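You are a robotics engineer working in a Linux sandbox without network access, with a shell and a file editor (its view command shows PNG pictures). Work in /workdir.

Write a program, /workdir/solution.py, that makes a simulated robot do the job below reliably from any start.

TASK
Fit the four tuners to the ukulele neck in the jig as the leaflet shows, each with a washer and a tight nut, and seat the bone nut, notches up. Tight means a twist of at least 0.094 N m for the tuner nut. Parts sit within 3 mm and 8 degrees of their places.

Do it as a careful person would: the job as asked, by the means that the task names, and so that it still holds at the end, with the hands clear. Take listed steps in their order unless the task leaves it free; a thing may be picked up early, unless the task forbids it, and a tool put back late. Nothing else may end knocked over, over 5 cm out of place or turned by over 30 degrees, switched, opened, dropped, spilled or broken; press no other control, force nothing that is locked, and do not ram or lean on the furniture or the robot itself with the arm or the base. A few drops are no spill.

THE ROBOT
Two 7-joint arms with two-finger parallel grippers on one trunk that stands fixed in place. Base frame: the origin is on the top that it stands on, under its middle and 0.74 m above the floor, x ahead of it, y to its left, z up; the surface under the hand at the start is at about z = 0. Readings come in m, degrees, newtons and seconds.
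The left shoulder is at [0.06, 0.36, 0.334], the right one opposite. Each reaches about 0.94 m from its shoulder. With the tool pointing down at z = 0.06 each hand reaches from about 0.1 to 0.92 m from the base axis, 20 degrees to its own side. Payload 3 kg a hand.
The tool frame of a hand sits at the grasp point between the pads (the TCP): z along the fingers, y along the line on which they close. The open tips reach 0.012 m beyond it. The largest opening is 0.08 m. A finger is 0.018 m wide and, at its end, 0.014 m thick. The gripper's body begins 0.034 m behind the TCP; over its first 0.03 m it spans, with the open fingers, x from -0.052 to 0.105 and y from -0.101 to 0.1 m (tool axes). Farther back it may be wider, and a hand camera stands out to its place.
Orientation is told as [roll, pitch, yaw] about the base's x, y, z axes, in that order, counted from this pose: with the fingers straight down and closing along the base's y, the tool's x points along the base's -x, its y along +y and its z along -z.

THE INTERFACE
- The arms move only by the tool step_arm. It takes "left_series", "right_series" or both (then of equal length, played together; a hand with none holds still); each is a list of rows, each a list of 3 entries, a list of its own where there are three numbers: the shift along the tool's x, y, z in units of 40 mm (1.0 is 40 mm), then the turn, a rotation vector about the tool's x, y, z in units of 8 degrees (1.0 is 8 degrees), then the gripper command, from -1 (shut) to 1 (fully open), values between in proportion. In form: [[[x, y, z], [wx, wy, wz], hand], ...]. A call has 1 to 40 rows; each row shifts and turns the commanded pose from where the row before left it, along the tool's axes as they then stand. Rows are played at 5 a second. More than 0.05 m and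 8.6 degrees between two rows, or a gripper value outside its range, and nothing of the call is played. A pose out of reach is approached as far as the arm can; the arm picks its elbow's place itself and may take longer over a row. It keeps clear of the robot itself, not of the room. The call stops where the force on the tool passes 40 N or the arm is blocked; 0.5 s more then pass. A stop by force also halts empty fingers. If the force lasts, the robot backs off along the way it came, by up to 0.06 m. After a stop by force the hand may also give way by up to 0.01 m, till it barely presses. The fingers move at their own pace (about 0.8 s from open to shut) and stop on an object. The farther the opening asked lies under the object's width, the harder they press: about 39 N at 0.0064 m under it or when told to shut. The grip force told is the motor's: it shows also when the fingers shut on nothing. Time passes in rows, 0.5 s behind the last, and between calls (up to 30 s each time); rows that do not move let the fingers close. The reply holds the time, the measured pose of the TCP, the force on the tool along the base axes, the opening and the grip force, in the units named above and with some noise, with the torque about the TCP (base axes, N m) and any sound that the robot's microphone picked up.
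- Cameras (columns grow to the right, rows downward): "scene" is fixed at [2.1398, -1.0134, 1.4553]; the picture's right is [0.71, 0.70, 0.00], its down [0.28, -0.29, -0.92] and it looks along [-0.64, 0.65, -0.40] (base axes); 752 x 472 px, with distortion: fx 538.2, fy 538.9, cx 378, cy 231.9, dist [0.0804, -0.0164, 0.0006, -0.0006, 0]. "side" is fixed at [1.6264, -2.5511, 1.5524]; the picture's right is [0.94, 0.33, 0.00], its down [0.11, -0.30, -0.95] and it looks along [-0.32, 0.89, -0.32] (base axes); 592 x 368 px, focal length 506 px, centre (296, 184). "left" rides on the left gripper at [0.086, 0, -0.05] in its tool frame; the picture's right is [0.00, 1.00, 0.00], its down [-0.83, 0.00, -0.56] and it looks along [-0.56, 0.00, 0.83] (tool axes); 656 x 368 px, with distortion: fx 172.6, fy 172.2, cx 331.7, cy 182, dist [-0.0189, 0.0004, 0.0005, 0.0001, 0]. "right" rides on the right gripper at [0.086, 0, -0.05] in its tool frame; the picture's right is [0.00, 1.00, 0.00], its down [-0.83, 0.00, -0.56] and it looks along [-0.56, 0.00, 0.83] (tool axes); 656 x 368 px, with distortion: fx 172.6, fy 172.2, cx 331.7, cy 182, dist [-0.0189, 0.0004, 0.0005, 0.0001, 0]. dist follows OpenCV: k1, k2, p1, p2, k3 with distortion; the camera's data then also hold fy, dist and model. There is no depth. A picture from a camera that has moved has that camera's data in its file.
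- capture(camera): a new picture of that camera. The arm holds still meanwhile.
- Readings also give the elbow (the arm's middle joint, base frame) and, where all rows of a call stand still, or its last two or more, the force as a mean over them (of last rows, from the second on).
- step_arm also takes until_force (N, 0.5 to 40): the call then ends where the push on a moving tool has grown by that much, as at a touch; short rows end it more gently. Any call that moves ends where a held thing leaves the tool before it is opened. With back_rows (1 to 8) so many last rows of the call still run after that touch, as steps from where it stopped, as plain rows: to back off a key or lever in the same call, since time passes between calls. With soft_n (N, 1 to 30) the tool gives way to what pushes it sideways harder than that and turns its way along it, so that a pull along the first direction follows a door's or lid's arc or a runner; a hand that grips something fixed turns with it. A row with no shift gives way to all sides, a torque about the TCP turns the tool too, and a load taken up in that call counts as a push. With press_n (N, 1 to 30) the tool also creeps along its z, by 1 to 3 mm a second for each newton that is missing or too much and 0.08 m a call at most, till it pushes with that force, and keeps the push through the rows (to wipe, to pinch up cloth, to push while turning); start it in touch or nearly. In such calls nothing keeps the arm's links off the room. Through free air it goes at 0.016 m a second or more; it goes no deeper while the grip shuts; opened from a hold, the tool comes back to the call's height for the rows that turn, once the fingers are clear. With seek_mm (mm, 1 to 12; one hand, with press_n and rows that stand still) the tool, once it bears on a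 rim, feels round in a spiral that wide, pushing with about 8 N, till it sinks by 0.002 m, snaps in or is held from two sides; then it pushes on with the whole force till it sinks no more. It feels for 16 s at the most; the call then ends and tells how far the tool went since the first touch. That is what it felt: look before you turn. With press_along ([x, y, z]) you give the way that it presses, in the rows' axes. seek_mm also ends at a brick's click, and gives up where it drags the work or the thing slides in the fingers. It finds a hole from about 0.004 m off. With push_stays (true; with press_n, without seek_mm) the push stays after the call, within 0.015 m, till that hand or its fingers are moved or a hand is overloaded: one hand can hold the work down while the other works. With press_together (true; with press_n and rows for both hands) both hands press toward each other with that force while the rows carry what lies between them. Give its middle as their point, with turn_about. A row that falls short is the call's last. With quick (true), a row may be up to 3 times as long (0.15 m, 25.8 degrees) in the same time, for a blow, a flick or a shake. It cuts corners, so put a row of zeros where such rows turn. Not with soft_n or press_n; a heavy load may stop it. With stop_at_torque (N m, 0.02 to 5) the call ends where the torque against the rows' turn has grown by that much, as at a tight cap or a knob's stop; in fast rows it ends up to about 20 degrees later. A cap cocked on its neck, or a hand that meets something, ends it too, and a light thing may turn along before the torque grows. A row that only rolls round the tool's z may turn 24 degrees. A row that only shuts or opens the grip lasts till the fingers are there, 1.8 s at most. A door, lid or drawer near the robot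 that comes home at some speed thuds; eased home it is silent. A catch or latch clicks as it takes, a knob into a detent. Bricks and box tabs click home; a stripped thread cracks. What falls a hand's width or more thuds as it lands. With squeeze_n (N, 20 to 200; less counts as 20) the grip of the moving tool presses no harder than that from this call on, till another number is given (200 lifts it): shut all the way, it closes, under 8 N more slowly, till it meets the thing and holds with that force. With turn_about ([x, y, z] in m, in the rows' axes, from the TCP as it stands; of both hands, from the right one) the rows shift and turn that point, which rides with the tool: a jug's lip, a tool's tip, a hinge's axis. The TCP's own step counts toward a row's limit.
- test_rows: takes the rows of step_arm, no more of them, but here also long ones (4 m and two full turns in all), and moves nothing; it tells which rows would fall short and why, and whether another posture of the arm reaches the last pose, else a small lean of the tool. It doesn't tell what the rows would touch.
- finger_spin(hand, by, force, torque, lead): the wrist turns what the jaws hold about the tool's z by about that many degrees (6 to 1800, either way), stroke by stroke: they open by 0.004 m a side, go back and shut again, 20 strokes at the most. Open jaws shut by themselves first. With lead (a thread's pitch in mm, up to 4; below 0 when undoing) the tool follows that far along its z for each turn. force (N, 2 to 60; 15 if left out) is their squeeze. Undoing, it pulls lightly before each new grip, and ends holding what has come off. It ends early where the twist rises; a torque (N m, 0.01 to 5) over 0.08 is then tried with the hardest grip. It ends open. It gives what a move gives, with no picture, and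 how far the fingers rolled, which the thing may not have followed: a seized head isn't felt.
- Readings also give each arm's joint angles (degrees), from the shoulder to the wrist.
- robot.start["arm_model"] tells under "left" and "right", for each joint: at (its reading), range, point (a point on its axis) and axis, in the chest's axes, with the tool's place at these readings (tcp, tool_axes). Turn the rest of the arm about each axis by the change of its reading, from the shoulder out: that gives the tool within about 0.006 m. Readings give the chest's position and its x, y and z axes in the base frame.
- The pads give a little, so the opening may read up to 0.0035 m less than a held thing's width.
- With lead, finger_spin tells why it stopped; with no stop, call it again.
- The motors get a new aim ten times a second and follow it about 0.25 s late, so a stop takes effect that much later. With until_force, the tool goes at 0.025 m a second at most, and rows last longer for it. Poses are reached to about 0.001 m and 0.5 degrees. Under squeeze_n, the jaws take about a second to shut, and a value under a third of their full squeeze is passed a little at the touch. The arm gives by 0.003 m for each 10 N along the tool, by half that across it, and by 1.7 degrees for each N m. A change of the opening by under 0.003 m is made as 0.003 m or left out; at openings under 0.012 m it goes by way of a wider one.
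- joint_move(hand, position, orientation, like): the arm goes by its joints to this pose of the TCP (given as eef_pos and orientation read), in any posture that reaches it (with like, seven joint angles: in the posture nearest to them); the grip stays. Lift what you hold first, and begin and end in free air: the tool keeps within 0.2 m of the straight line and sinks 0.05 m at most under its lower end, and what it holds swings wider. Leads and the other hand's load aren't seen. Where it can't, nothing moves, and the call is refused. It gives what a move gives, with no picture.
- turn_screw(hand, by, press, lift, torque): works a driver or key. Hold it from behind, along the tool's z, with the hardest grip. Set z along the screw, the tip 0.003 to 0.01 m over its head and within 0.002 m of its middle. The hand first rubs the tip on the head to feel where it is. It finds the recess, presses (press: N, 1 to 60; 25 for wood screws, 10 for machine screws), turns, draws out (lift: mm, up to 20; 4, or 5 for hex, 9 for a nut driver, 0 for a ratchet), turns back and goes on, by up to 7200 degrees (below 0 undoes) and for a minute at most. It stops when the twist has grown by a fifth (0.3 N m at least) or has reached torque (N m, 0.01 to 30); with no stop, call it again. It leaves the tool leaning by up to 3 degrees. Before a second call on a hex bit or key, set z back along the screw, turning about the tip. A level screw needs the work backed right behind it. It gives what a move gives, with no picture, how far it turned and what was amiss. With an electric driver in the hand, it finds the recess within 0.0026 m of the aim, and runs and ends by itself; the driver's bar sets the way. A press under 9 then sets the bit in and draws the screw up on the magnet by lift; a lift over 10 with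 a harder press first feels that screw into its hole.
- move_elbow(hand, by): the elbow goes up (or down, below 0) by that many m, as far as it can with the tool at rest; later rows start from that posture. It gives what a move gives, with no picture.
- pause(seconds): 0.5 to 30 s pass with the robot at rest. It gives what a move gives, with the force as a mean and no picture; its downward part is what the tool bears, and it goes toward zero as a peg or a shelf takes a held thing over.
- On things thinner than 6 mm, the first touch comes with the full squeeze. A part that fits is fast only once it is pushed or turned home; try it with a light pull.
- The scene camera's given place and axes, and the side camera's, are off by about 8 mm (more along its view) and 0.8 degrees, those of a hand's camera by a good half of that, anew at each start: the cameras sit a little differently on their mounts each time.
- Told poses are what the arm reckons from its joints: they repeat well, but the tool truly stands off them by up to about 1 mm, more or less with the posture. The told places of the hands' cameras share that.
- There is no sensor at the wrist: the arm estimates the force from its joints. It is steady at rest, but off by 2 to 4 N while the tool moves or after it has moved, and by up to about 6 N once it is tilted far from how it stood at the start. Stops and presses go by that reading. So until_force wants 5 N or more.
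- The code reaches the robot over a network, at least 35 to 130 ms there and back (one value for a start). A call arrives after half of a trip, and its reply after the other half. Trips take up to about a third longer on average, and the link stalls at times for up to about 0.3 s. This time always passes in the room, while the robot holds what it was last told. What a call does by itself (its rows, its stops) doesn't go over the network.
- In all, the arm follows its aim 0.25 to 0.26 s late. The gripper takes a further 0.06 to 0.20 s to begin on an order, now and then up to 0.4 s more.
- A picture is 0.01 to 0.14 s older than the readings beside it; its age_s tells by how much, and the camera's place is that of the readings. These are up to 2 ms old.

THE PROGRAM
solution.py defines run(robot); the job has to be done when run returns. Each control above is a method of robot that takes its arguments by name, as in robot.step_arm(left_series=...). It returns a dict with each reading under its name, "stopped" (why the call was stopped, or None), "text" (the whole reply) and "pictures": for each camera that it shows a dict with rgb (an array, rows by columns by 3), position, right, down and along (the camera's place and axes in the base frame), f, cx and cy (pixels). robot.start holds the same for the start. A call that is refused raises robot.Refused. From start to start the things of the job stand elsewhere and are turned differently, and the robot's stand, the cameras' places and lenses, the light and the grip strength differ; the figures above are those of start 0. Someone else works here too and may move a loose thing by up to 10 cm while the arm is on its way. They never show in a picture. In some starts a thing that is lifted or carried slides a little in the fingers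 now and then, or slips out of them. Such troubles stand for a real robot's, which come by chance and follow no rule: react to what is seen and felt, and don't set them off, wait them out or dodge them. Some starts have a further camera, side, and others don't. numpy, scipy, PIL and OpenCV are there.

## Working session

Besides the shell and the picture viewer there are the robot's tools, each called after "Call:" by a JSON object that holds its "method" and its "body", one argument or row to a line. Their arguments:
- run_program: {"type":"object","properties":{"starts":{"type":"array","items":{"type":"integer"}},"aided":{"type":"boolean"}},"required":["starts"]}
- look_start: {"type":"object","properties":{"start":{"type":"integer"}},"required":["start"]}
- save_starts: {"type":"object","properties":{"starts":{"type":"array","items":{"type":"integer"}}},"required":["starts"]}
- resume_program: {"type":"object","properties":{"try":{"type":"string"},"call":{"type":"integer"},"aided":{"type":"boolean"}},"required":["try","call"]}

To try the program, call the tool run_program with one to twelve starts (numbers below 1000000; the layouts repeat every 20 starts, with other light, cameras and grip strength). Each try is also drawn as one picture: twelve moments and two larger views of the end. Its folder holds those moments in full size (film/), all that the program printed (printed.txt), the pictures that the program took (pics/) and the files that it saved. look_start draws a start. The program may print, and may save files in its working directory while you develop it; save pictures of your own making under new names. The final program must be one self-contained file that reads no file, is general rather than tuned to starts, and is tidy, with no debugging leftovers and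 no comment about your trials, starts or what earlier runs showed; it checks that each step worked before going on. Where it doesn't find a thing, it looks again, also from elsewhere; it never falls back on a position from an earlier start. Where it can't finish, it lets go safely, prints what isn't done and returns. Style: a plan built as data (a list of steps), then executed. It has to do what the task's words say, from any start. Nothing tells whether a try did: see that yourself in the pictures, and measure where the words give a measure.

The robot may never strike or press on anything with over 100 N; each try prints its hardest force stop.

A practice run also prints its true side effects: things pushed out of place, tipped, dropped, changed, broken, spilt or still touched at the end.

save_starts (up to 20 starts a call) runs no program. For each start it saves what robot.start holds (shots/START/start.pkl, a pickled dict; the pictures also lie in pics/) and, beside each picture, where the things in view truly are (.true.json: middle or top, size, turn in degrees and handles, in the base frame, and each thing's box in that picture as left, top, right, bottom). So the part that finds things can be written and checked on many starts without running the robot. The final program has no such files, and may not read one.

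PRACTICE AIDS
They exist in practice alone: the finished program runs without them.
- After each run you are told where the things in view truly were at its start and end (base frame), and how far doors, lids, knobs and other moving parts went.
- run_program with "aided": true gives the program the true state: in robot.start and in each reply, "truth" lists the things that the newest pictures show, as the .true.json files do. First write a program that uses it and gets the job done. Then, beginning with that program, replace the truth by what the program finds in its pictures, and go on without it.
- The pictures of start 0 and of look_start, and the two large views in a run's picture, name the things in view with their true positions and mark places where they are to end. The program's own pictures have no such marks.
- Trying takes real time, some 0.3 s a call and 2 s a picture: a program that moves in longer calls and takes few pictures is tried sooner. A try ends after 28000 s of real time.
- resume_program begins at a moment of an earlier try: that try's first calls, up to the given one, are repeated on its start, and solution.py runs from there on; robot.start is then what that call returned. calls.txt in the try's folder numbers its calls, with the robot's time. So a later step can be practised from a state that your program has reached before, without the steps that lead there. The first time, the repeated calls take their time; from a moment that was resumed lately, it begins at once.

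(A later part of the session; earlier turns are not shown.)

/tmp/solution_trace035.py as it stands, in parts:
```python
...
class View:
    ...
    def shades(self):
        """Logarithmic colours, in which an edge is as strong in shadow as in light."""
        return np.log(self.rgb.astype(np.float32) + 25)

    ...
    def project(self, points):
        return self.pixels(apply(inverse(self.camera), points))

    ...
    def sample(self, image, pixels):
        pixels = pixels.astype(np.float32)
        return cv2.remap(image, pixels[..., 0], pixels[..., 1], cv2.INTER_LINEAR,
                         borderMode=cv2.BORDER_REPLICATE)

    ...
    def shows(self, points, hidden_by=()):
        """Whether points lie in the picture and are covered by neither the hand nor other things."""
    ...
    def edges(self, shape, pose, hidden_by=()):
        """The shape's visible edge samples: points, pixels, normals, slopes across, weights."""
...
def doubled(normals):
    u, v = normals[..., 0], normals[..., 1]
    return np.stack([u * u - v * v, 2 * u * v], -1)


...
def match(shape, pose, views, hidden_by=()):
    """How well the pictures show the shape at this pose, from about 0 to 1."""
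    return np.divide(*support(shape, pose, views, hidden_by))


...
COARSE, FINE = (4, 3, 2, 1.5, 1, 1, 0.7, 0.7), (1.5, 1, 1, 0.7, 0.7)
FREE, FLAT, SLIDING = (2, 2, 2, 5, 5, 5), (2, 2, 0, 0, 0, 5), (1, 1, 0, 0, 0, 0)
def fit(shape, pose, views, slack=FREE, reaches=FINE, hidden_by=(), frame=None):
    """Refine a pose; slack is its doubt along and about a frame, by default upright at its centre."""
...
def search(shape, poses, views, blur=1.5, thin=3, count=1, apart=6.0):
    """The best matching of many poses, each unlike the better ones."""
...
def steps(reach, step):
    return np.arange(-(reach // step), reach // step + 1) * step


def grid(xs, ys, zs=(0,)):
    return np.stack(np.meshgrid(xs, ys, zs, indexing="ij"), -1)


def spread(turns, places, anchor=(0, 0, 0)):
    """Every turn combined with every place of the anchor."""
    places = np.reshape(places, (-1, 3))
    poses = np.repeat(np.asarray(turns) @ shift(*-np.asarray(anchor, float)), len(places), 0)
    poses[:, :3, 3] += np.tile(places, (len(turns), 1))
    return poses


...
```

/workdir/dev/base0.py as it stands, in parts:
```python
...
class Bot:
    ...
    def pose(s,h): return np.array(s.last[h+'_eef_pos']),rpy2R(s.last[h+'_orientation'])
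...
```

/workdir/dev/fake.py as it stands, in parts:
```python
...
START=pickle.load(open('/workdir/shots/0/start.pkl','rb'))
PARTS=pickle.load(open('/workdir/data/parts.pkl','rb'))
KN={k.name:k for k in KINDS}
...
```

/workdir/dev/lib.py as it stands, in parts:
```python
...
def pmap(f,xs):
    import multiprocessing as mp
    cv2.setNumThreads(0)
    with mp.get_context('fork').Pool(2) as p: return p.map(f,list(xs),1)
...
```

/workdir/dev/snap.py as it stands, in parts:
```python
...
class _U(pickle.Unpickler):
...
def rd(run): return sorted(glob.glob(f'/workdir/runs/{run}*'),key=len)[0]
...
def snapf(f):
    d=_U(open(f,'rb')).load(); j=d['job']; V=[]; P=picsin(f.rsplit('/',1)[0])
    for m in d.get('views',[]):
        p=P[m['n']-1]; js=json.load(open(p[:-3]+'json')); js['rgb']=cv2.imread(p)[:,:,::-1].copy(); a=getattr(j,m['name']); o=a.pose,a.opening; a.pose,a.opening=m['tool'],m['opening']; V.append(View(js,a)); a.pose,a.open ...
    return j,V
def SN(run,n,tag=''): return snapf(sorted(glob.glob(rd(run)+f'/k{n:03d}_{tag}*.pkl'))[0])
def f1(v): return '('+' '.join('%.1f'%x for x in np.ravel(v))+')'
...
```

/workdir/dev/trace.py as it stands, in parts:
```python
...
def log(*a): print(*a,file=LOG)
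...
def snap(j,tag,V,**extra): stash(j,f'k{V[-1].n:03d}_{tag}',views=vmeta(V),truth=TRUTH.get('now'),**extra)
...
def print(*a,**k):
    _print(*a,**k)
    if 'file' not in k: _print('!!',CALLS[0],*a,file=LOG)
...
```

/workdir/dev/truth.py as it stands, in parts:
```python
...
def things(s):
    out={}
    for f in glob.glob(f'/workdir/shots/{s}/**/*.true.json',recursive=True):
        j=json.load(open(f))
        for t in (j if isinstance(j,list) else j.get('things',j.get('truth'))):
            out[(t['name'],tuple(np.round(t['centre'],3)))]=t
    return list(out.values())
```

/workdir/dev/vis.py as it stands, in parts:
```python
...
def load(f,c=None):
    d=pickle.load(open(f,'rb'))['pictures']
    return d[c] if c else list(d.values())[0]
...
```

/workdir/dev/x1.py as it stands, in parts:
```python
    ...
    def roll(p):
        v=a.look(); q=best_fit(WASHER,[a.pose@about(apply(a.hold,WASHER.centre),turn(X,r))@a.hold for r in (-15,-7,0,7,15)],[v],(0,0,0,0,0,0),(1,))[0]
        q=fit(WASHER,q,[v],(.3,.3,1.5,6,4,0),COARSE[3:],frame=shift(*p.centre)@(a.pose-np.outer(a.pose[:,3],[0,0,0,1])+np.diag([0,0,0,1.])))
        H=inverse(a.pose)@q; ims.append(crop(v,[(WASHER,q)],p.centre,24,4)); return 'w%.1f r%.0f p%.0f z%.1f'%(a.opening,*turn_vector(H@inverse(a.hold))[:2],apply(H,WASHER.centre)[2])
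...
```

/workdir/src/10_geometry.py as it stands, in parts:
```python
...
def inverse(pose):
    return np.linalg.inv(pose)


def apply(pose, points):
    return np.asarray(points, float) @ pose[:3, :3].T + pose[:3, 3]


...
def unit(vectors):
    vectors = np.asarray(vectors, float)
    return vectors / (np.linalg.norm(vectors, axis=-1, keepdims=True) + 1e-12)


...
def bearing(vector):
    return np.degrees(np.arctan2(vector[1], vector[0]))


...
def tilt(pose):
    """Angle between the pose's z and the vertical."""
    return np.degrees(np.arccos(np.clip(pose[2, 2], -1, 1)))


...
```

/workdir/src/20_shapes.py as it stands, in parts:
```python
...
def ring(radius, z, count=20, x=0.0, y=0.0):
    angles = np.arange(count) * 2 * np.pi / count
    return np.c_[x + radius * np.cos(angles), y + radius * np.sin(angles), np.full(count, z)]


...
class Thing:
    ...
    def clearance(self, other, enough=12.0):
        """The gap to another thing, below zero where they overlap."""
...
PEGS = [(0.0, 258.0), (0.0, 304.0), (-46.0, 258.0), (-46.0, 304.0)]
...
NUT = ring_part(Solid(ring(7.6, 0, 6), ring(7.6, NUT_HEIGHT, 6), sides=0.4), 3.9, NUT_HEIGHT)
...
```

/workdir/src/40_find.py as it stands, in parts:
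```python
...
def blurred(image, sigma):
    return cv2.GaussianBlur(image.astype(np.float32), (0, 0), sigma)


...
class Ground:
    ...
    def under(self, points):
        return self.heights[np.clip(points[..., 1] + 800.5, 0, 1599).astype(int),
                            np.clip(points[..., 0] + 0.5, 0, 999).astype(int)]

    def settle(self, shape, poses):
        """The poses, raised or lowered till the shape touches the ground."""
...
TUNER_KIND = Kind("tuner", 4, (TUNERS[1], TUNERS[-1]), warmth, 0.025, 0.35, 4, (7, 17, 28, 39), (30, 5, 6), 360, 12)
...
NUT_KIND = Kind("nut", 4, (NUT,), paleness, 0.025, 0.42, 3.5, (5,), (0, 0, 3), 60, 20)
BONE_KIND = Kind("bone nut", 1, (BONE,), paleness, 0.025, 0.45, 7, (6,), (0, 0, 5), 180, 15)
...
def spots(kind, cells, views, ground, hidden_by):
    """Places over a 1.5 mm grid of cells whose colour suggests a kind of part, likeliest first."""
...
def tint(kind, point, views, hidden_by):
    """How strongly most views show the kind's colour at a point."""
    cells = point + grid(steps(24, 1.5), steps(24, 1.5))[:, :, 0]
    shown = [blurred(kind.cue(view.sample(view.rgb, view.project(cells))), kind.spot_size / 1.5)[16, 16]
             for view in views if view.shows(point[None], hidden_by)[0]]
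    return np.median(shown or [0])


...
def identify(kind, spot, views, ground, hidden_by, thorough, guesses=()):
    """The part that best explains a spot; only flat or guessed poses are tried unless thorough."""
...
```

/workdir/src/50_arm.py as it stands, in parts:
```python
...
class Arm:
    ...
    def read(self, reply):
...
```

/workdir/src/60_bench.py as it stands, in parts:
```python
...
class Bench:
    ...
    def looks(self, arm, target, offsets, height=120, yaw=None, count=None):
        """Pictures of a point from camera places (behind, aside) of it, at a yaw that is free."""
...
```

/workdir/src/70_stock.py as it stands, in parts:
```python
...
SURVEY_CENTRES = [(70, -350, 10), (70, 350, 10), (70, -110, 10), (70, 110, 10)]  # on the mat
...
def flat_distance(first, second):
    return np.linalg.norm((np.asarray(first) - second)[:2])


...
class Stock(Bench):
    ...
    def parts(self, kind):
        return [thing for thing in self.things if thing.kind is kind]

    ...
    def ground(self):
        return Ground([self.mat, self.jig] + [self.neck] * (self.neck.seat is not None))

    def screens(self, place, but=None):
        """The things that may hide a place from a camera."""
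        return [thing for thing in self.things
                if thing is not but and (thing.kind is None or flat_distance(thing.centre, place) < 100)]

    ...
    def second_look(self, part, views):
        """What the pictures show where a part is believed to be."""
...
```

```bash
cd /workdir; cat > dev/track.py <<'E'
import sys
exec(open('/workdir/dev/snap.py').read())
run,key=sys.argv[1:3]; seen=[]; n=0
for f in sorted(glob.glob(rd(run)+'/k*.pkl')):
    d=_U(open(f,'rb')).load(); j=d['job']
    for t in d.get('truth') or []:
        c=np.array(t['centre'])*1000
        if key in t['name'] and all(np.linalg.norm(s-c)>3 for s in seen) and c[2]<100 and n<25:
            print(f.split('/')[-1][:12],f1(c),'jig',f1(apply(inverse(j.jig.pose),c)),'size',f1(np.array(t['size'])*1000)); seen.append(c); n+=1
E
python dev/track.py 040_start11 "tuner nut" | cut -c1-140; d=runs/040_start11; sed -n '190,222p;432,456p' $d/log.txt | grep -v "hunch\|forget" | cut -c1-130; echo ...; sed -n '538,546p;812,825p' $d/log.txt | cut -c1-130
```

```text
k013_notice. (362.0 379.0 3.0) jig (-13.3 368.9 3.0) size (13.0 15.0 6.0)
k013_notice. (579.0 297.0 13.0) jig (203.8 287.1 13.0) size (13.0 15.0 6.0)
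k013_notice. (489.0 376.0 7.0) jig (113.7 366.0 7.0) size (13.0 15.0 6.0)
k013_notice. (587.0 341.0 13.0) jig (211.7 331.1 13.0) size (13.0 15.0 6.0)
k1002_look16 (356.0 -117.0 77.0) jig (-19.7 -126.8 77.0) size (13.0 15.0 6.0)
k1002_look16 (394.0 -163.0 77.0) jig (18.3 -172.8 77.0) size (13.0 15.0 6.0)
k1002_look16 (356.0 -163.0 77.0) jig (-19.7 -172.8 77.0) size (13.0 15.0 6.0)
k390_look16. (421.0 430.0 3.0) jig (43.6 420.3 3.0) size (13.0 15.0 6.0)
== 13 put on washer 3 call 893 real 1005
  look 224 washer (-47.3 304.1 18.0) y-6 t0 s0.80 true+0.2 moved 0.4
  look 224 washer (-1.6 304.0 18.0) y-8 t0 s0.75 true+0.3 moved 0.6
  hover 225 m0.75 w69 (-0.7 0.4 0.0)
   STOP 907 step_arm out of reach
   STOP 908 step_arm out of reach
!! 908 put on washer 3: the jaws met something on their way down
   STOP 910 step_arm out of reach
  look 228 washer (-1.2 304.3 18.0) y13 t0 s0.84 true+0.3 moved 0.3
  look 228 washer (-47.7 304.3 18.0) y-10 t0 s0.77 true+46.3 moved 0.5
  look 228 bone nut (37.4 331.3 10.0) y-1 t0 s0.67 true+0.2 moved 0.7
  hover 229 m0.69 w68 (-0.6 0.2 0.0)
  take left washer True tilt 0 yaw -55 open+14 cost 0 w15.9 miss (-0.2 0.0 0.1)
  jig 230 1 True (0.8 0.5) m0.61
  jig 231 2 True (-0.0 -0.0) m0.57
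   tap (0.1 -0.0 9.9)
  jig 234 3 True (-0.7 -0.4) m0.59
  look 234 washer (18.8 -126.8 71.1) y144 t4 s0.51 true+1.1 moved 1.3
== 14 put on washer 4 call 955 real 1062
  look 237 washer (-48.5 304.2 18.0) y-5 t0 s0.80 true+0.4 moved 0.3
  hover 238 m0.77 w69 (-0.7 0.1 0.0)
   STOP 971 step_arm out of reach
   STOP 972 step_arm out of reach
!! 972 put on washer 4: the jaws met something on their way down
   STOP 974 step_arm out of reach
  look 241 washer (-48.7 304.2 18.0) y-16 t0 s0.82 true+0.4 moved 0.2
  hover 242 m0.76 w69 (-0.3 0.1 0.0)
  take left washer True tilt 5 yaw -54 open+14 cost 2 w15.7 miss (0.1 0.0 0.1)
  jig 243 1 True (0.6 0.5) m0.62
  jig 244 2 True (-0.1 -0.1) m0.55
   tap (-0.0 -0.9 10.1)
  jig 247 3 True (-0.5 -0.6) m0.58
  look 247 washer (-18.7 -126.6 72.0) y-59 t0 s0.50 true+0.7 moved 0.3
  look 568 nut (-16.3 195.6 76.0) y179 t88 s0.31 true+221.9 moved 10.9
  look 571 nut (11.7 193.4 83.5) y136 t65 s0.43 true+212.1 moved 6.7
  look 574 nut (12.9 192.9 84.3) y136 t63 s0.50 true+212.4 moved 1.6
  look 577 nut (7.2 195.2 84.2) y-40 t63 s0.47 true+365.4 moved 6.7
  look 580 nut (10.0 196.2 84.6) y-39 t64 s0.42 true+366.3 moved 3.0
  look 583 nut (10.1 196.3 85.0) y-42 t63 s0.45 true+366.4 moved 0.4
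  hover 584 m0.32 w70 (-1.0 -1.5 0.0)
!! 2115 screw on and tighten nut 3: the jaws did not close on the part
  look 587 nut (10.1 195.4 85.8) y-39 t61 s0.56 true+216.9 moved 1.3
  hover 588 m0.22 w68 (-2.4 -0.4 0.0)
!! 2134 screw on and tighten nut 3: the jaws did not close on the part
  look 591 nut (12.8 199.6 94.5) y-1 t90 s0.46 true+369.5 moved 8.5
  look 594 nut (8.8 200.1 95.5) y-6 t86 s0.55 true+370.2 moved 4.2
  look 597 nut (6.5 203.3 92.1) y-14 t75 s0.51 true+373.5 moved 4.8
 survey (8.0 200.3 93.0)
  look 605 nut (-46.1 259.8 13.8) y-6 t14 s0.20 true+184.9 moved 1.1
   STOP 2192 step_arm stopped in row 3 (left hand): the arm was blocked (arm near the robot's body); the commanded pose is now the
!! 2192 screw on and tighten nut 3: the left arm was stopped on its way
...
  look 726 nut (-17.1 201.5 86.6) y-71 t90 s0.44 true+226.5 moved 11.7
  look 729 nut (-14.4 195.6 78.2) y-95 t73 s0.46 true+222.2 moved 7.9
  look 732 nut (-11.8 195.1 78.6) y-101 t63 s0.51 true+221.6 moved 2.7
  look 735 nut (-15.4 195.5 72.9) y-158 t87 s0.55 true+325.8 moved 7.9
  look 738 nut (-9.7 201.2 73.4) y-28 t88 s0.58 true+218.3 moved 5.9
  look 741 nut (-9.1 201.5 72.8) y-13 t89 s0.58 true+217.5 moved 0.9
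  look 744 nut (-8.8 201.5 73.1) y-7 t89 s0.60 true+217.4 moved 0.4
!! 2643 screw on and tighten nut 4: there is no room to take hold of the part
  look 747 nut (-0.4 189.9 90.1) y156 t72 s0.43 true+223.2 moved 20.5
  forget nut (-7.7 213.7 79.8) y46 t24 s0.49 true+209.6
  look 1154 nut (6.4 202.7 81.1) y-54 t60 s0.46 true+211.5 moved 9.4
  look 1157 nut (7.5 195.3 82.3) y-38 t61 s0.49 true+217.3 moved 7.6
  look 1160 nut (9.1 195.2 83.5) y-34 t66 s0.48 true+217.0 moved 1.8
  look 1163 nut (11.2 194.9 82.9) y-40 t60 s0.43 true+216.1 moved 2.2
  look 1166 nut (10.9 195.0 83.5) y-37 t65 s0.49 true+320.4 moved 0.4
  hover 1167 m0.32 w70 (0.7 -0.6 0.0)
!! 3957 screw on and tighten nut 4: the jaws did not close on the part
  look 1170 nut (13.6 192.9 77.9) y-31 t69 s0.48 true+318.4 moved 6.9
  look 1173 nut (12.7 193.1 82.5) y144 t65 s0.45 true+212.1 moved 8.0
  look 1176 nut (13.5 193.8 82.6) y133 t65 s0.45 true+211.1 moved 1.3
  hover 1177 m-0.02 w62 (0.6 -0.1 0.0)
!! 3994 screw on and tighten nut 4: the jaws did not close on the part
!! 3994 Not done: screw on and tighten nut 4; seat the bone nut
```

```bash
cd /workdir; cat >> dev/snap.py <<'E'
def crops(V,W,half=30,size=180,per=8,most=16,lab=None):
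    ims=[]
    for i,v in enumerate(V):
        w=W if np.ndim(W)==1 else W[i]
        c=v.project(np.array(w,float)[None])[0].astype(int); P=cv2.copyMakeBorder(v.rgb,half,half,half,half,0); c=np.clip(c,0,np.array(v.rgb.shape[1::-1])-1)
        im=cv2.resize(P[c[1]:c[1]+2*half,c[0]:c[0]+2*half],(size,size),interpolation=cv2.INTER_CUBIC); cv2.putText(im,str(lab[i] if lab else i),(3,14),0,.45,(255,255,0)); ims.append(im)
    ims=ims[:most]; ims+=[ims[0]*0]*(-len(ims)%per)
    cv2.imwrite('/workdir/v/a.png',np.vstack([np.hstack(ims[i:i+per]) for i in range(0,len(ims),per)])[:,:,::-1])
E
cat > dev/t11.py <<'E'
exec(open('/workdir/dev/snap.py').read())
j,V=SN('040_start11',13,'notice'); W=np.array([489,376,7.])
crops(V,W,20,200,5)
centre=apply(j.mat.pose,SURVEY_CENTRES[1]); ground=j.ground(); cells=centre + grid(steps(230, 1.5), steps(230, 1.5))[:, :, 0]
P=spots(NUT_KIND,cells,V,ground,j.things[:4]); print([ (i,round(flat_distance(p,W),1)) for i,p in enumerate(P) if flat_distance(p,W)<15],len(P))
print(tint(NUT_KIND,W,V,j.things[:4]))
for th in (0,1):
    f=identify(NUT_KIND,W,V,ground,j.screens(W),th); print(f1(f.centre),tilt(f.pose),f.score)
E
rm -f v/a.png; python dev/t11.py
```

```text
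[] 15
0.006579143
(486.9 374.0 0.4) 12.279267086049853 0.23181380554774855
(478.7 372.3 17.4) 76.42211939351529 0.3380281471783802
```

View /workdir/v/a.png

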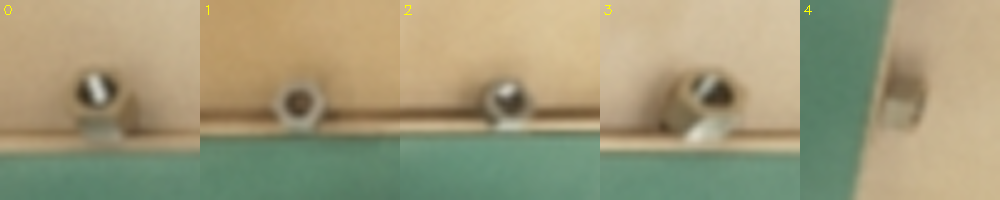

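```bash
cd /workdir; cat > dev/t11.py <<'E'
exec(open('/workdir/dev/snap.py').read())
import time
for run,W in (('040_start11',(489,376,7.)),('040_start23',(339,326,8.)),('037_start11',(489,376,7.))):
    try: j,V=SN(run,13,'notice')
    except Exception as e: print(run,e); continue
    W=np.array(W); ground=j.ground(); h=j.screens(W)
    V=sorted(V,key=lambda v:np.linalg.norm(v.eye-W))[:4]
    poses=spread(NUT_KIND.any_turns,W+grid(steps(2,1),steps(2,1),steps(2,1)),NUT.centre)
    P=search(NUT,poses,V,1.0,1,6,3)
    print(run,'mat frame',f1(apply(inverse(j.mat.pose),W)),'jig',f1(apply(inverse(j.jig.pose),W)))
    for p in P[:4]:
        q=fit(NUT,p,V,FREE,FINE,h); print('  ',f1(apply(q,NUT.centre)-W),'t%.0f'%tilt(q),'az %.0f'%bearing(q[:3,2]),'%.2f'%match(NUT,q,V,h),'settle dz %.1f'%(ground.settle(NUT,q[None])[0][2,3]-q[2,3]))
E
python dev/t11.py
```

```text
040_start11 mat frame (113.6 366.3 7.0) jig (113.7 366.0 7.0)
   (-0.8 0.1 1.1) t68 az 90 0.20 settle dz -0.4
   (-0.8 0.1 0.7) t69 az 91 0.22 settle dz -0.1
   (-0.5 -0.2 0.2) t64 az 112 0.25 settle dz 2.6
   (-1.8 -0.3 -1.5) t45 az 91 0.25 settle dz 2.8
040_start23 mat frame (-87.4 365.4 8.0) jig (-85.8 366.2 8.0)
   (-0.7 -0.3 -1.3) t49 az 88 0.43 settle dz 3.3
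   (-1.0 -0.0 -0.6) t56 az 76 0.42 settle dz 3.1
   (-0.8 -0.5 -1.0) t55 az 86 0.46 settle dz 3.1
   (-0.7 -0.1 -0.0) t58 az 75 0.42 settle dz 3.5
037_start11 mat frame (110.5 366.4 7.0) jig (113.4 366.0 7.0)
   (-1.1 -0.6 1.1) t73 az 91 0.19 settle dz -0.1
   (-0.6 0.2 0.3) t69 az 87 0.21 settle dz 0.5
   (-2.2 -0.3 2.7) t65 az 87 0.26 settle dz -1.8
   (-0.5 0.0 -0.1) t58 az 91 0.30 settle dz 0.7
```

```bash
cd /workdir; cat dev/lib.py | head -40; ls runs | grep -c .; ls runs/03[5-9]*/k013_notice.pkl runs/040*/k013_notice.pkl | wc -l
```

```text
import glob,json
for f in sorted(glob.glob('/workdir/src/*.py'))+['/workdir/dev/dbg.py']: exec(compile(open(f).read(),f,'exec'))
def pic(f,opening=80,mount=None):
    j=json.load(open(f+'.json')); j['rgb']=cv2.imread(f+'.png')[:,:,::-1].copy(); a=FakeArm(); a.opening=opening
    C=shift(*np.array(j['position'])*1000); C[:3,:3]=Rotation.from_matrix(np.stack([j['right'],j['down'],j['along']],1)).as_matrix()
    M=shift(86,0,-50); M[:3,:3]=Rotation.from_matrix(np.array([[0,1,0],[-.827,0,-.5625],[-.5625,0,.827]]).T).as_matrix()
    a.pose=C@inverse(M); a.mount=M if mount is None else mount; return View(j,a)
def ortho(v,x0,x1,y0,y1,z,k=4,grid=10):
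    xs=np.arange(x0,x1,1/k); ys=np.arange(y1,y0,-1/k); P=np.dstack([*np.meshgrid(xs,ys),np.full((len(ys),len(xs)),z)])
    im=v.sample(v.rgb,v.project(P)).copy()
    for x in range(int(np.ceil(x0/grid))*grid,int(x1),grid):
        for y in range(int(np.ceil(y0/grid))*grid,int(y1),grid): cv2.circle(im,(int((x-x0)*k),int((y1-y)*k)),2 if x%50==0 and y%50==0 else 1,(255,0,255) if x%50==0 and y%50==0 else (255,255,0),-1)
    return im
import time
def D(s,n): return loadk(f'/workdir/data/{s}/{n}.pkl')
def TR(s,name): return [t for t in pickle.load(open(f'/workdir/data/{s}/truth.pkl','rb')) if name in t['name']]
def cen(t): return np.array(t['centre'])*1000
def draw(v,items,k=1):
    im=cv2.resize(v.rgb,None,fx=k,fy=k)
    for n,it in enumerate(items):
        for q in (v.edges(*it)[1]+.5)*k-.5: cv2.circle(im,tuple(np.round(q*16).astype(int)),10,[(255,0,255),(0,255,255),(255,255,0),(0,0,255)][n%4],-1,cv2.LINE_AA,4)
    return im
def pmap(f,xs):
    import multiprocessing as mp
    cv2.setNumThreads(0)
    with mp.get_context('fork').Pool(2) as p: return p.map(f,list(xs),1)
def BIG(s):
    b=pickle.load(open('/workdir/data/big.pkl','rb'))[s]
    return b,[Thing(JIG,b['jig']),Thing(NECK,b['neck']),Thing(LEAFLET,b['leaflet']),Thing(MAT,b['mat'])]
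90
23
```

```bash
cd /workdir; cat > dev/t_spots.py <<'E'
exec(open('/workdir/dev/snap.py').read())
import dataclasses
def dots(colours):
    shade=blurred(np.log(colours+8.0).mean(2),2)
    xx,yy,xy=(cv2.Sobel(shade,-1,*o,scale=0.25) for o in ((2,0),(0,2),(1,1)))
    return np.maximum(0,(xx+yy)/2-np.hypot((xx-yy)/2,xy))
K2=dataclasses.replace(NUT_KIND,cue=lambda c:8*dots(c),faintest=0.002,spot_size=2.5)
def one(f):
    j,V=snapf(f); d=_U(open(f,'rb')).load(); s=int(f.split('start')[1].split('/')[0])
    T=[apply(p,NUT.centre) for k,side,p,*r in PARTS[s%20] if k=='nut']
    centre=apply(j.mat.pose,SURVEY_CENTRES[1]); ground=j.ground(); cells=centre + grid(steps(230, 1.5), steps(230, 1.5))[:, :, 0]
    out=f.split('/')[-2]
    for K in (NUT_KIND,K2):
        P=[p for p in spots(K,cells,V,ground,j.things[:4]) if -150<apply(inverse(j.mat.pose),p)[0]<258 and all(flat_distance(p,apply(j.mat.pose,(x,y,0)))>9 for x,y in PEGS)]
        out+=' | '+' '.join(('N' if min(flat_distance(p,t) for t in T)<7 else '')+'%.0f'%(1000*tint(K,p,V,j.things[:4])) for p in P[:9])
    return out
PARTS=pickle.load(open('/workdir/data/parts.pkl','rb'))
for o in pmap(one,sorted(glob.glob('runs/0[34]*/k013_notice.pkl'))): print(o)
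E
OMP_NUM_THREADS=1 python dev/t_spots.py
```

```text
037_start11 | 162 N80 N90 N72 73 24 34 66 | N97 N79 N56 42 50 43 1 43 18
037_start13 | N131 N78 N78 N91 98 61 35 22 18 | N99 N94 N81 N66 65 40 13 0 43
037_start16 | N155 N143 164 143 N129 N112 37 32 64 | N64 N55 36 N62 N70 68 36 32 21
037_start17 | N156 N130 124 N115 105 N78 58 38 25 | N104 N76 N64 N70 46 24 50 49 44
037_start18 | N162 143 N130 N115 N122 32 50 27 33 | N89 N63 N54 35 N62 53 26 28 10
037_start2 | N163 147 153 N111 N115 N92 35 66 65 | N113 N115 N75 N88 47 69 20 22 31
037_start4 | N113 N132 N116 N114 102 63 37 41 53 | N93 N76 N92 N66 75 70 47 54 12
037_start5 | N117 N121 N106 N99 103 36 24 15 18 | N134 N121 N112 N96 76 70 23 1 2
037_start7 | 163 N105 N109 N84 N81 69 34 67 27 | N164 N162 N148 78 N87 42 36 25 15
037_start8 | N123 N133 N118 80 99 N75 75 45 63 | N76 N70 60 N66 60 N75 50 40 24
037_start9 | 143 139 N111 N114 N70 N64 31 41 64 | N86 N138 N131 N95 64 56 68 19 47
040_start11 | 154 N110 N77 N75 66 32 10 30 | N92 91 N72 N63 65 44 38 0 48
040_start14 | 138 N103 N71 N76 N74 78 26 27 16 | N95 N86 75 66 N53 54 N68 29 49
040_start16 | N147 N145 163 159 N128 N106 35 29 15 | 63 N69 N61 N70 N56 50 60 26 32
040_start17 | N158 N121 125 N110 N78 108 53 37 28 | N101 N67 N76 N71 63 38 42 42 44
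040_start20 | N127 N131 134 N128 N106 72 48 33 25 | N58 48 N64 N74 N61 6 24 37 12
040_start21 | 153 N91 N113 N76 N62 75 34 38 31 | N200 N139 N135 N116 95 56 74 6 65
040_start23 | N118 N99 108 101 N102 14 94 17 65 | N99 N132 59 N109 79 7 72 45 21
040_start30 | N87 N102 76 N75 59 31 62 15 29 | N149 N110 N131 74 67 75 2 3 29
040_start32 | N139 110 118 N105 N91 N104 37 30 13 | N145 N115 96 N88 N80 34 15 10 12
040_start35 | N137 143 119 N102 N100 N105 32 79 0 | N106 N117 N116 N88 74 53 2 1 26
040_start39 | N118 146 N115 N70 N63 83 30 21 34 | N125 N174 N103 N92 99 62 29 28 45
040_start9 | 145 N106 N115 N80 N67 30 77 20 51 | N121 N124 N81 N91 65 36 64 45 6
```

```bash
cd /workdir; sed -n '/^2186 /,+6p' runs/040_start11/moves.txt | cut -c1-230; echo; grep -n "STOP\|^!!" runs/040_start32/log.txt runs/040_start14/log.txt | cut -c1-170; grep -h "STOP" runs/040*/log.txt | cut -d' ' -f6- | sed 's/row [0-9]*//' | cut -c1-90 | sort | uniq -c
```

```text
2186 step_arm left 5  (343.0 323.5 73.7) (0.0 -0.1 -104.8) F (-0.5 0.4 -0.3) w26.9 j (-101.8 5.5 97.5 173.5 -36.7 9.1 -72.7) 
2187 capture 605 left
2189 step_arm left 8  (376.7 269.5 73.5) (0.0 -0.1 -149.8) F (-1.8 1.9 0.9) w26.9 j (-58.6 9.3 63.9 165.6 -39.1 13.2 -106.4) 
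2190 capture 606 left
2192 step_arm left 4  (349.0 316.6 73.5) (0.1 0.0 -149.9) F (-1.0 0.8 1.1) w26.9 j (-94.1 4.7 92.5 172.8 -32.4 8.7 -119.4) stopped in row 3 (left hand): the arm was blocked (arm near the robot's body); the command
2193 pause right 0 {'seconds': 1} (479.9 -520.4 260.1) (-0.1 0.0 44.9) F (0.5 -1.7 -2.5) w16.7 j (-9.5 -11.5 -11.4 142.9 -3.1 48.4 -63.5) 
2194 step_arm left 8 {'until_force': 15} (349.4 316.2 118.9) (0.1 0.0 -149.9) F (-1.4 0.7 -0.2) w26.9 j (-121.9 25.3 114.6 171.8 -51.9 29.5 -107.0) 

runs/040_start32/log.txt:128:   STOP 525 step_arm stopped in row 1 (left hand): the force on the tool passed its limit at 40 N (the readings are from after the 
runs/040_start32/log.txt:129:!! 526 screw on and tighten nut 1: the jaws did not close on the part
runs/040_start32/log.txt:160:!! 650 screw on and tighten nut 3: the jaws did not close on the part
runs/040_start32/log.txt:213:!! 904 screw on and tighten nut 3: no loose nut was found
runs/040_start32/log.txt:271:!! 1155 The tuners, washers, nuts and the bone nut are fitted.
runs/040_start14/log.txt:56:   STOP 212 step_arm stopped in row 11 (right hand): the held thing left the tool; the commanded pose is now the measured one
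runs/040_start14/log.txt:57:!! 212 put in tuner 4: the right arm was stopped on its way
runs/040_start14/log.txt:66:   STOP 270 step_arm stopped in row 13 (right hand): the arm was blocked (upper arm on something outside); the commanded pose is no
runs/040_start14/log.txt:67:!! 270 put in tuner 4: the right arm was stopped on its way
runs/040_start14/log.txt:100:   STOP 491 step_arm stopped in row 9 (left hand): the held thing left the tool; the commanded pose is now the measured one
runs/040_start14/log.txt:101:!! 491 put on washer 1: the left arm was stopped on its way
runs/040_start14/log.txt:107:!! 529 put on washer 1: the jaws did not close on the part
runs/040_start14/log.txt:113:   STOP 550 step_arm stopped in row 5 (left hand): the held thing left the tool; the commanded pose is now the measured one
runs/040_start14/log.txt:114:!! 550 put on washer 1: the left arm was stopped on its way
runs/040_start14/log.txt:133:   STOP 635 step_arm stopped in row 7 (left hand): the held thing left the tool; the commanded pose is now the measured one
runs/040_start14/log.txt:134:!! 635 put on washer 2: the left arm was stopped on its way
runs/040_start14/log.txt:254:!! 1289 The tuners, washers, nuts and the bone nut are fitted.
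      6 step_arm out of reach
      2 step_arm stopped in  (left hand): the arm was blocked (arm near the robot's body); the com
      1 step_arm stopped in  (left hand): the arm was blocked; the commanded pose is now the measu
      1 step_arm stopped in  (left hand): the force on the tool passed its limit at 40 N (the read
      6 step_arm stopped in  (left hand): the held thing left the tool; the commanded pose is now 
      1 step_arm stopped in  (right hand): the arm was blocked (upper arm on something outside); t
      5 step_arm stopped in  (right hand): the held thing left the tool; the commanded pose is now
```

```bash
cd /workdir; sed -n '122,129p' runs/040_start32/log.txt | cut -c1-140; sed -n '/^521 /,+5p' runs/040_start32/moves.txt | cut -c1-170; sed -n '152,160p' runs/040_start32/log.txt | cut -c1-140; echo; sed -n '/^266 /,+3p' runs/040_start14/moves.txt | cut -c1-250; sed -n '58,66p;102,107p' runs/040_start14/log.txt | cut -c1-120; grep -h -B2 "near the robot\|was blocked;" runs/040_start{9,20,17,21,30,35,39,16,23}/moves.txt | cut -c1-200 | head
```

```text
   tap (0.0 -0.3 9.3)
  jig 115 3 True (-0.2 -0.1) m0.60
  look 115 washer (-19.0 -126.6 72.0) y-14 t0 s0.56 true+1.0 moved 0.4
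== 15 screw on and tighten nut 1 call 506 real 606
  look 118 nut (48.9 368.5 0.0) y74 t0 s0.77 true+0.6 moved 0.1
  hover 119 m0.76 w85 (0.1 0.1 0.0)
   STOP 525 step_arm stopped in row 1 (left hand): the force on the tool passed its limit at 40 N (the readings are from after the 
!! 526 screw on and tighten nut 1: the jaws did not close on the part
521 step_arm left 7 {'until_force': 8} (427.8 432.1 12.7) (-0.2 0.1 -91.0) F (0.4 -0.7 1.2) w27.7 j (7.7 22.0 -9.6 154.3 39.8 5.4 -132.0) 
522 step_arm left 3  (427.8 432.1 12.7) (-0.2 0.1 -91.0) F (0.6 -0.6 1.2) w27.7 j (7.7 22.0 -9.6 154.3 39.8 5.4 -132.0) 
523 step_arm left 3  (426.9 432.6 12.7) (-0.2 0.1 -91.0) F (0.6 -0.9 1.0) w27.7 j (7.5 22.0 -9.5 154.4 39.8 5.3 -132.1) 
524 step_arm left 3  (426.9 432.6 12.7) (-0.2 0.1 -91.0) F (0.4 -0.8 0.9) w27.7 j (7.5 22.0 -9.5 154.4 39.8 5.3 -132.1) 
525 step_arm left 1 {'squeeze_n': 200} (426.8 432.3 12.5) (0.0 -0.1 -90.9) F (0.0 -1.8 0.9) w24.0 j (6.4 21.9 -8.4 154.5 40.6 5.0 -132.8) stopped in row 1 (left hand): th
526 step_arm left 1 {'squeeze_n': 200} (426.9 432.2 12.5) (0.0 -0.1 -90.9) F (0.9 -1.9 0.0) w27.9 j (6.4 21.9 -8.4 154.5 40.6 5.0 -132.8) 
   spin 720.0 (393.7 -113.5 91.4) 
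   spin 720.0 (393.7 -112.9 88.1) 
   spin 720.0 (393.4 -113.1 86.3) 
   spin 17.0 (393.2 -113.4 86.8) the twist at the wrist rose to the torque asked fo
   spin 2.0 (392.5 -113.9 86.5) the twist at the wrist rose to the torque asked fo
== 17 screw on and tighten nut 3 call 633 real 1141
  look 138 nut (119.4 300.9 10.0) y43 t0 s0.82 true+0.4 moved 0.9
  hover 139 m0.01 w78 (-1.3 0.6 0.0)
!! 650 screw on and tighten nut 3: the jaws did not close on the part

266 step_arm right 1 {'squeeze_n': 200} (516.0 -413.7 17.8) (5.0 -20.4 116.0) F (-2.0 -1.2 -0.4) w6.3 j (-141.6 -42.1 133.7 127.1 56.6 56.2 -167.7) 
267 step_arm right 6  (515.6 -414.2 42.9) (5.1 -20.8 116.0) F (-1.8 -0.9 -0.5) w6.3 j (-139.5 -38.9 130.5 128.2 53.7 58.1 -166.0) 
270 step_arm right 14  (509.1 -407.4 56.8) (0.2 51.6 76.4) F (-0.8 0.0 -1.1) w6.3 j (-95.6 -76.1 114.6 131.1 33.9 49.7 -84.4) stopped in row 13 (right hand): the arm was blocked (upper arm on something outside); the 
271 pause right 0 {'seconds': 1} (509.2 -407.4 56.9) (0.2 51.6 76.4) F (-0.7 0.0 -1.0) w6.3 j (-95.6 -76.1 114.6 131.1 34.0 49.7 -84.4) 
  forget tuner (70.2 -396.8 34.6) y-150 t90 s0.49 true+34.0
 survey (70.4 -420.2 32.5)
  hunch tuner (75.2 -394.8 10.9) y-152 t91 s0.46 true+1.0
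  look 62 tuner (75.3 -395.1 11.9) y-153 t92 s0.50 true+0.8 moved 0.5
  look 65 tuner (74.7 -394.7 11.3) y-152 t90 s0.37 true+0.9 moved 0.5
  look 68 tuner (75.1 -395.1 12.2) y-152 t91 s0.38 true+0.5 moved 0.7
  hover 69 m0.52 w189 (0.2 -0.7 0.0)
  take right tuner True tilt 21 yaw -242 open+14 cost 43 w6.3 miss (-0.1 0.0 -0.0)
   STOP 270 step_arm stopped in row 13 (right hand): the arm was blocked (upper arm on something outside); the commanded
  forget washer (114.7 -12.9 94.8) y-10 t0 s0.76 true+304.3
 survey (115.2 -10.9 95.6)
  noticed 110 washer (87.2 34.7 10.0) y-14 t0 s0.85 true+0.9
  look 113 washer (86.3 35.2 10.0) y11 t0 s0.88 true+0.2 moved 1.0
  hover 114 m0.79 w69 (0.7 -0.3 0.0)
!! 529 put on washer 1: the jaws did not close on the part
900 step_arm left 22  (374.3 234.6 62.4) (0.0 -0.1 -150.2) F (2.1 -0.7 2.1) w20.7 j (-34.3 11.2 45.2 163.2 -41.7 11.8 -98.7) 
901 capture 228 left
903 step_arm left 4  (356.2 267.3 62.3) (0.0 -0.1 -150.2) F (1.7 1.1 -0.5) w20.7 j (-34.6 6.6 42.0 168.8 -34.7 7.7 -108.5) stopped in row 3 (left hand): the arm was blocked (arm near the robot's body)
--
458 step_arm left 4  (395.9 277.9 71.0) (-0.1 -0.1 -17.2) F (-0.8 -1.6 0.6) w13.0 j (39.3 5.5 -22.3 164.8 12.2 10.2 -12.1) 
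459 capture 112 left
462 step_arm left 6  (379.0 225.7 67.9) (0.4 -17.6 -3.9) F (0.8 0.2 -0.1) w31.0 j (26.6 12.5 9.9 169.8 35.3 -20.5 -3.0) stopped in row 5 (left hand): the arm was blocked; the commanded pose is now the
```

```bash
cd /workdir; cat > dev/t_looks.py <<'E'
exec(open('/workdir/dev/snap.py').read())
def one(f):
    d=_U(open(f,'rb')).load(); j=d['job']; p=j.things[int(f.split('look')[-1][:-4])]
    if p.kind not in (NUT_KIND,BONE_KIND): return None
    j,V=snapf(f); p=j.things[int(f.split('look')[-1][:-4])]
    g=j.second_look(p,V); key='bone' if p.kind is BONE_KIND else 'tuner nut'
    e=min([np.linalg.norm(np.array(t['centre'])*1000-g.centre) for t in d['truth'] if key in t['name']]+[99])
    if g.score<0.3: return None
    pts=apply(g.pose,g.shape.centre+(g.shape.corners-g.shape.centre)*0.75); pts=np.vstack([pts,(pts+np.roll(pts,1,0))/2]); h=j.screens(g.centre,p); br=[]
    for v in V:
        s=v.shows(pts,h)
        if s.sum()>3: L=v.shades.mean(2); br.append(np.median(v.sample(L,v.project(pts[None,s])))-np.median(L[v.open_pixels>0]))
    fixed=min([g.low[2]]+[g.clearance(t) for t in h if not t.kind]); anyc=min([fixed]+[g.clearance(t) for t in h if t.kind])
    asl=np.degrees(np.arccos(-(g.shape.normals@g.pose[2,:3]).min()))
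    step=np.ptp(j.ground().under(apply(g.pose,g.shape.centre+(g.shape.corners-g.shape.centre)*1.3)))
    return f,p.kind.name,e,g.score,max(br,default=9),fixed,anyc,asl,step,tint(p.kind,g.centre,V,j.things[:4]),apply(inverse(j.jig.pose),g.centre)
F=sorted(glob.glob('runs/040*/k*_look*.pkl')); F=[f for i,f in enumerate(F) if 'start11' not in f or i%3==0]
print(len(F)); R=[r for r in pmap(one,F) if r]; pickle.dump(R,open('data/looks.pkl','wb'))
E
time OMP_NUM_THREADS=1 timeout 560 python dev/t_looks.py; cat > dev/t_looks2.py <<'E'
import pickle,numpy as np
R=pickle.load(open('/workdir/data/looks.pkl','rb'))
for k in ('nut','bone nut'):
  for nm,sel in (('true',lambda r:r[2]<2.5),('false',lambda r:r[2]>8)):
    A=np.array([r[3:10] for r in R if r[1]==k and sel(r)]); print(k,nm,len(A))
    for i,n in enumerate('score bright fixed any aslant step tint'.split()): print('   ',n,np.percentile(A[:,i],[0,5,25,50,75,95,100]).round(2))
E
python dev/t_looks2.py
```

```text
566
nut true 105
    score [0.47 0.57 0.66 0.72 0.78 0.81 0.84]
    bright [-0.61 -0.21  0.1   0.39  0.6   0.84  9.  ]
    fixed [-1.43 -0.42 -0.    0.    0.    0.    5.77]
    any [-3.19 -1.36 -0.    0.    0.    0.    5.77]
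    aslant [ 0.    0.    0.    0.    0.   33.62 40.21]
    step [ 0.  0.  0.  0.  0. 10. 10.]
    tint [-0.02  0.04  0.08  0.11  0.13  0.17  0.19]
nut false 75
    score [0.31 0.31 0.38 0.44 0.49 0.62 0.77]
    bright [-0.69 -0.17 -0.01  0.1   0.24  3.18  9.  ]
    fixed [-5.4  -3.37 -2.82 -0.76  0.81  5.07 12.  ]
    any [-5.4  -3.37 -2.82 -0.8   0.76  5.07 12.  ]
    aslant [ 0.    1.29 11.3  22.39 28.43 37.66 43.53]
    step [ 0.  0.  0.  8. 12. 69. 69.]
    tint [-0.06 -0.02  0.    0.01  0.03  0.1   0.15]
bone nut true 42
    score [0.56 0.61 0.64 0.68 0.72 0.76 0.81]
    bright [0.04 0.19 0.42 0.51 0.61 0.81 0.89]
    fixed [-1.43 -0.9  -0.    0.    0.    0.    0.  ]
    any [-2.95 -1.01 -0.    0.    0.    0.    0.  ]
    aslant [0.   0.   0.   0.   0.   1.19 2.14]
    step [ 0.  0.  0.  0. 10. 10. 10.]
    tint [-0.01  0.    0.02  0.06  0.08  0.1   0.11]
bone nut false 20
    score [0.36 0.42 0.49 0.65 0.67 0.69 0.69]
    bright [-0.41 -0.28  0.34  0.51  0.61  0.68  0.7 ]
    fixed [-3.31 -3.01 -2.99 -2.96 -2.87  0.04  0.84]
    any [-3.31 -3.01 -2.99 -2.96 -2.87  0.04  0.84]
    aslant [ 0.    4.58 11.58 16.1  24.94 29.27 45.02]
    step [10. 10. 57. 57. 57. 57. 57.]
    tint [0.   0.   0.02 0.02 0.02 0.02 0.02]
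real	1m23.998s
user	2m43.244s
sys	0m1.477s
```

```bash
cd /workdir; cat > dev/t_looks3.py <<'E'
exec(open('/workdir/dev/snap.py').read())
R=pickle.load(open('/workdir/data/looks.pkl','rb'))
F=[r for r in R if r[2]>8 and r[3]>(0.42 if r[1]=='nut' else .45) and r[5]>-2.2 and r[6]<3.5 and not(r[7]>15 and r[8]==0)]
for r in F: print(r[0][5:-4],r[1],'s%.2f fix%.1f asl%.0f tint%.2f'%(r[3],r[5],r[7],r[9]),f1(r[10]))
V=[];W=[]
for r in F[::max(1,len(F)//8)][:8]:
    j,v=snapf(r[0]); V+=v[:2]; W+=[apply(j.jig.pose,r[10])]*2
crops(V,np.array(W),35,180)
E
rm -f v/a.png; python dev/t_looks3.py
```

```text
040_start11/k1002_look16 nut s0.49 fix1.4 asl44 tint-0.04 (-33.0 -199.0 78.9)
040_start11/k1102_look15 nut s0.42 fix-0.3 asl27 tint0.00 (-63.2 -104.6 28.9)
040_start11/k1122_look16 nut s0.46 fix0.8 asl26 tint0.04 (17.1 198.4 87.4)
040_start11/k390_look16 nut s0.44 fix3.2 asl29 tint-0.00 (-57.0 -199.1 32.9)
040_start11/k506_look16 nut s0.43 fix2.5 asl35 tint0.03 (60.9 -173.9 32.8)
040_start11/k515_look16 nut s0.60 fix-0.2 asl38 tint-0.01 (-58.4 -196.2 29.3)
040_start11/k535_look16 nut s0.49 fix0.8 asl11 tint-0.00 (-57.8 -99.6 30.2)
040_start11/k631_look16 nut s0.46 fix0.0 asl30 tint0.06 (7.5 206.8 86.6)
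040_start11/k726_look16 nut s0.44 fix0.0 asl30 tint0.03 (-17.1 198.3 86.6)
040_start14/k199_look9 nut s0.77 fix-0.0 asl0 tint0.12 (58.2 298.6 13.3)
040_start14/k205_look8 nut s0.66 fix0.0 asl0 tint0.05 (-27.1 418.3 3.3)
040_start17/k250_look14 bone nut s0.49 fix0.8 asl22 tint0.02 (97.4 362.6 16.2)
040_start17/k253_look14 bone nut s0.49 fix-1.3 asl28 tint0.02 (99.4 362.5 13.0)
040_start32/k238_look16 nut s0.46 fix-1.5 asl5 tint0.00 (-2.7 303.1 14.0)
040_start32/k241_look16 nut s0.49 fix-1.5 asl4 tint0.00 (-2.5 303.0 13.9)
040_start35/k091_look12 nut s0.72 fix0.0 asl0 tint0.08 (-31.8 269.8 13.3)
```

View /workdir/v/a.png

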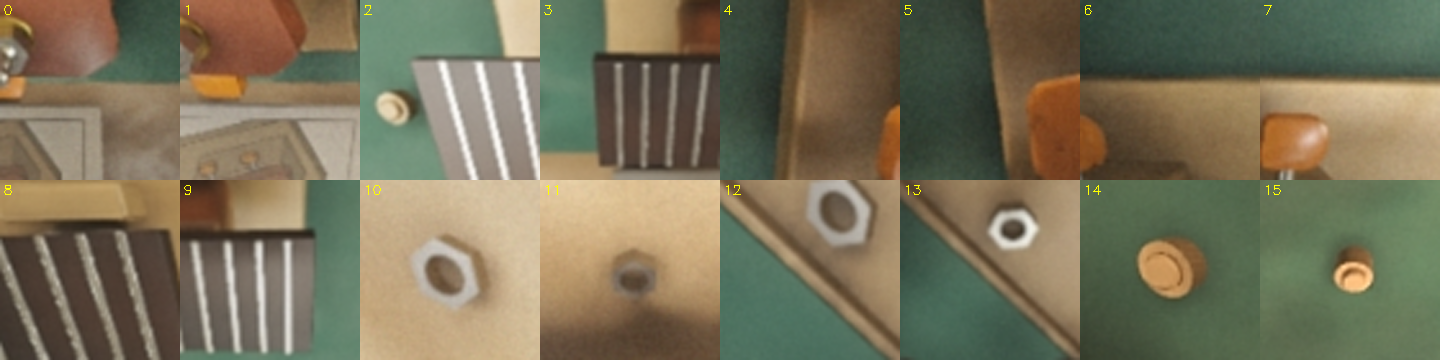

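```bash
cd /workdir; cat > dev/t_looks.py <<'E'
exec(open('/workdir/dev/snap.py').read())
def allround(shape,pose,views,h):
    tot=np.zeros(6); wt=np.full(6,1.0)
    for v in views:
        pts,px,nr,sl,w=v.edges(shape,pose,h)
        if len(px):
            a=(v.sample(v.directions,px[None])[0]*doubled(nr)).sum(1)
            ways=unit(sl[:,:2])@ring(1,0,12)[:6,:2].T
            share=w[:,None]*ways**8
            tot+=a@share; wt+=share.sum(0)
    return (tot/wt).min()
def one(f):
    d=_U(open(f,'rb')).load(); j=d['job']; p=j.things[int(f.split('look')[-1][:-4])]
    if p.kind is TUNER_KIND: return None
    j,V=snapf(f); p=j.things[int(f.split('look')[-1][:-4])]
    g=j.second_look(p,V); key={'bone nut':'bone','nut':'tuner nut','washer':'washer'}[p.kind.name]
    e=min([np.linalg.norm(np.array(t['centre'])*1000-g.centre) for t in d['truth'] if key in t['name']]+[99])
    if g.score<0.3: return None
    h=j.screens(g.centre,p)
    fixed=min([g.low[2]]+[g.clearance(t) for t in h if not t.kind]); anyc=min([fixed]+[g.clearance(t) for t in h if t.kind])
    asl=np.degrees(np.arccos(-(g.shape.normals@g.pose[2,:3]).min()))
    step=np.ptp(j.ground().under(apply(g.pose,g.shape.centre+(g.shape.corners-g.shape.centre)*1.3)))
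    return f,p.kind.name,e,g.score,allround(g.shape,g.pose,V,h),fixed,anyc,asl,step,tint(p.kind,g.centre,V,j.things[:4]),apply(inverse(j.jig.pose),g.centre),g.pose
F=sorted(glob.glob('runs/040*/k*_look*.pkl')); F=[f for i,f in enumerate(F) if 'start11' not in f or i%3==0]
print(len(F)); R=[r for r in pmap(one,F) if r]; pickle.dump(R,open('data/looks.pkl','wb'))
for k in ('nut','bone nut','washer'):
  T=[r for r in R if r[1]==k and r[2]<2.5]; Fa=[r for r in R if r[1]==k and r[2]>8]
  print(k,len(T),len(Fa)); print('  true ',' '.join('%.2f/%.2f'%(r[4],r[3]) for r in sorted(T,key=lambda r:r[4])[:12])); print('  false',' '.join('%.2f/%.2f'%(r[4],r[3]) for r in sorted(Fa,key=lambda r:-r[4])[:24]))
E
time OMP_NUM_THREADS=1 timeout 560 python dev/t_looks.py
```

```text
566
nut 105 75
  true  0.38/0.59 0.41/0.51 0.42/0.57 0.42/0.47 0.45/0.67 0.47/0.63 0.48/0.64 0.49/0.62 0.50/0.55 0.50/0.61 0.51/0.56 0.51/0.57
  false 0.71/0.77 0.57/0.66 0.57/0.72 0.44/0.49 0.41/0.46 0.35/0.45 0.35/0.41 0.35/0.38 0.34/0.42 0.34/0.44 0.34/0.39 0.33/0.44 0.33/0.38 0.32/0.35 0.32/0.44 0.29/0.39 0.28/0.37 0.25/0.36 0.18/0.46 0.13/0.43 0.10/0.44 0.10/0.42 0.10/0.52 0.06/0.42
bone nut 42 20
  true  0.11/0.61 0.16/0.70 0.22/0.67 0.26/0.56 0.30/0.72 0.30/0.62 0.32/0.62 0.32/0.72 0.33/0.62 0.33/0.66 0.34/0.68 0.35/0.62
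  false 0.29/0.67 0.08/0.68 0.07/0.69 0.05/0.67 0.04/0.63 0.02/0.46 0.02/0.69 0.00/0.67 -0.01/0.66 -0.04/0.66 -0.05/0.65 -0.06/0.36 -0.21/0.66 -0.22/0.53 -0.23/0.66 -0.25/0.63 -0.29/0.43 -0.33/0.49 -0.41/0.42 -0.48/0.49
washer 154 6
  true  0.30/0.50 0.31/0.43 0.34/0.49 0.36/0.45 0.36/0.42 0.38/0.45 0.40/0.50 0.40/0.47 0.40/0.53 0.40/0.46 0.41/0.53 0.41/0.48
  false 0.46/0.37 0.41/0.49 0.33/0.43 -0.01/0.51 -0.07/0.43 -0.13/0.51
real	1m49.497s
user	3m33.883s
sys	0m2.177s
```

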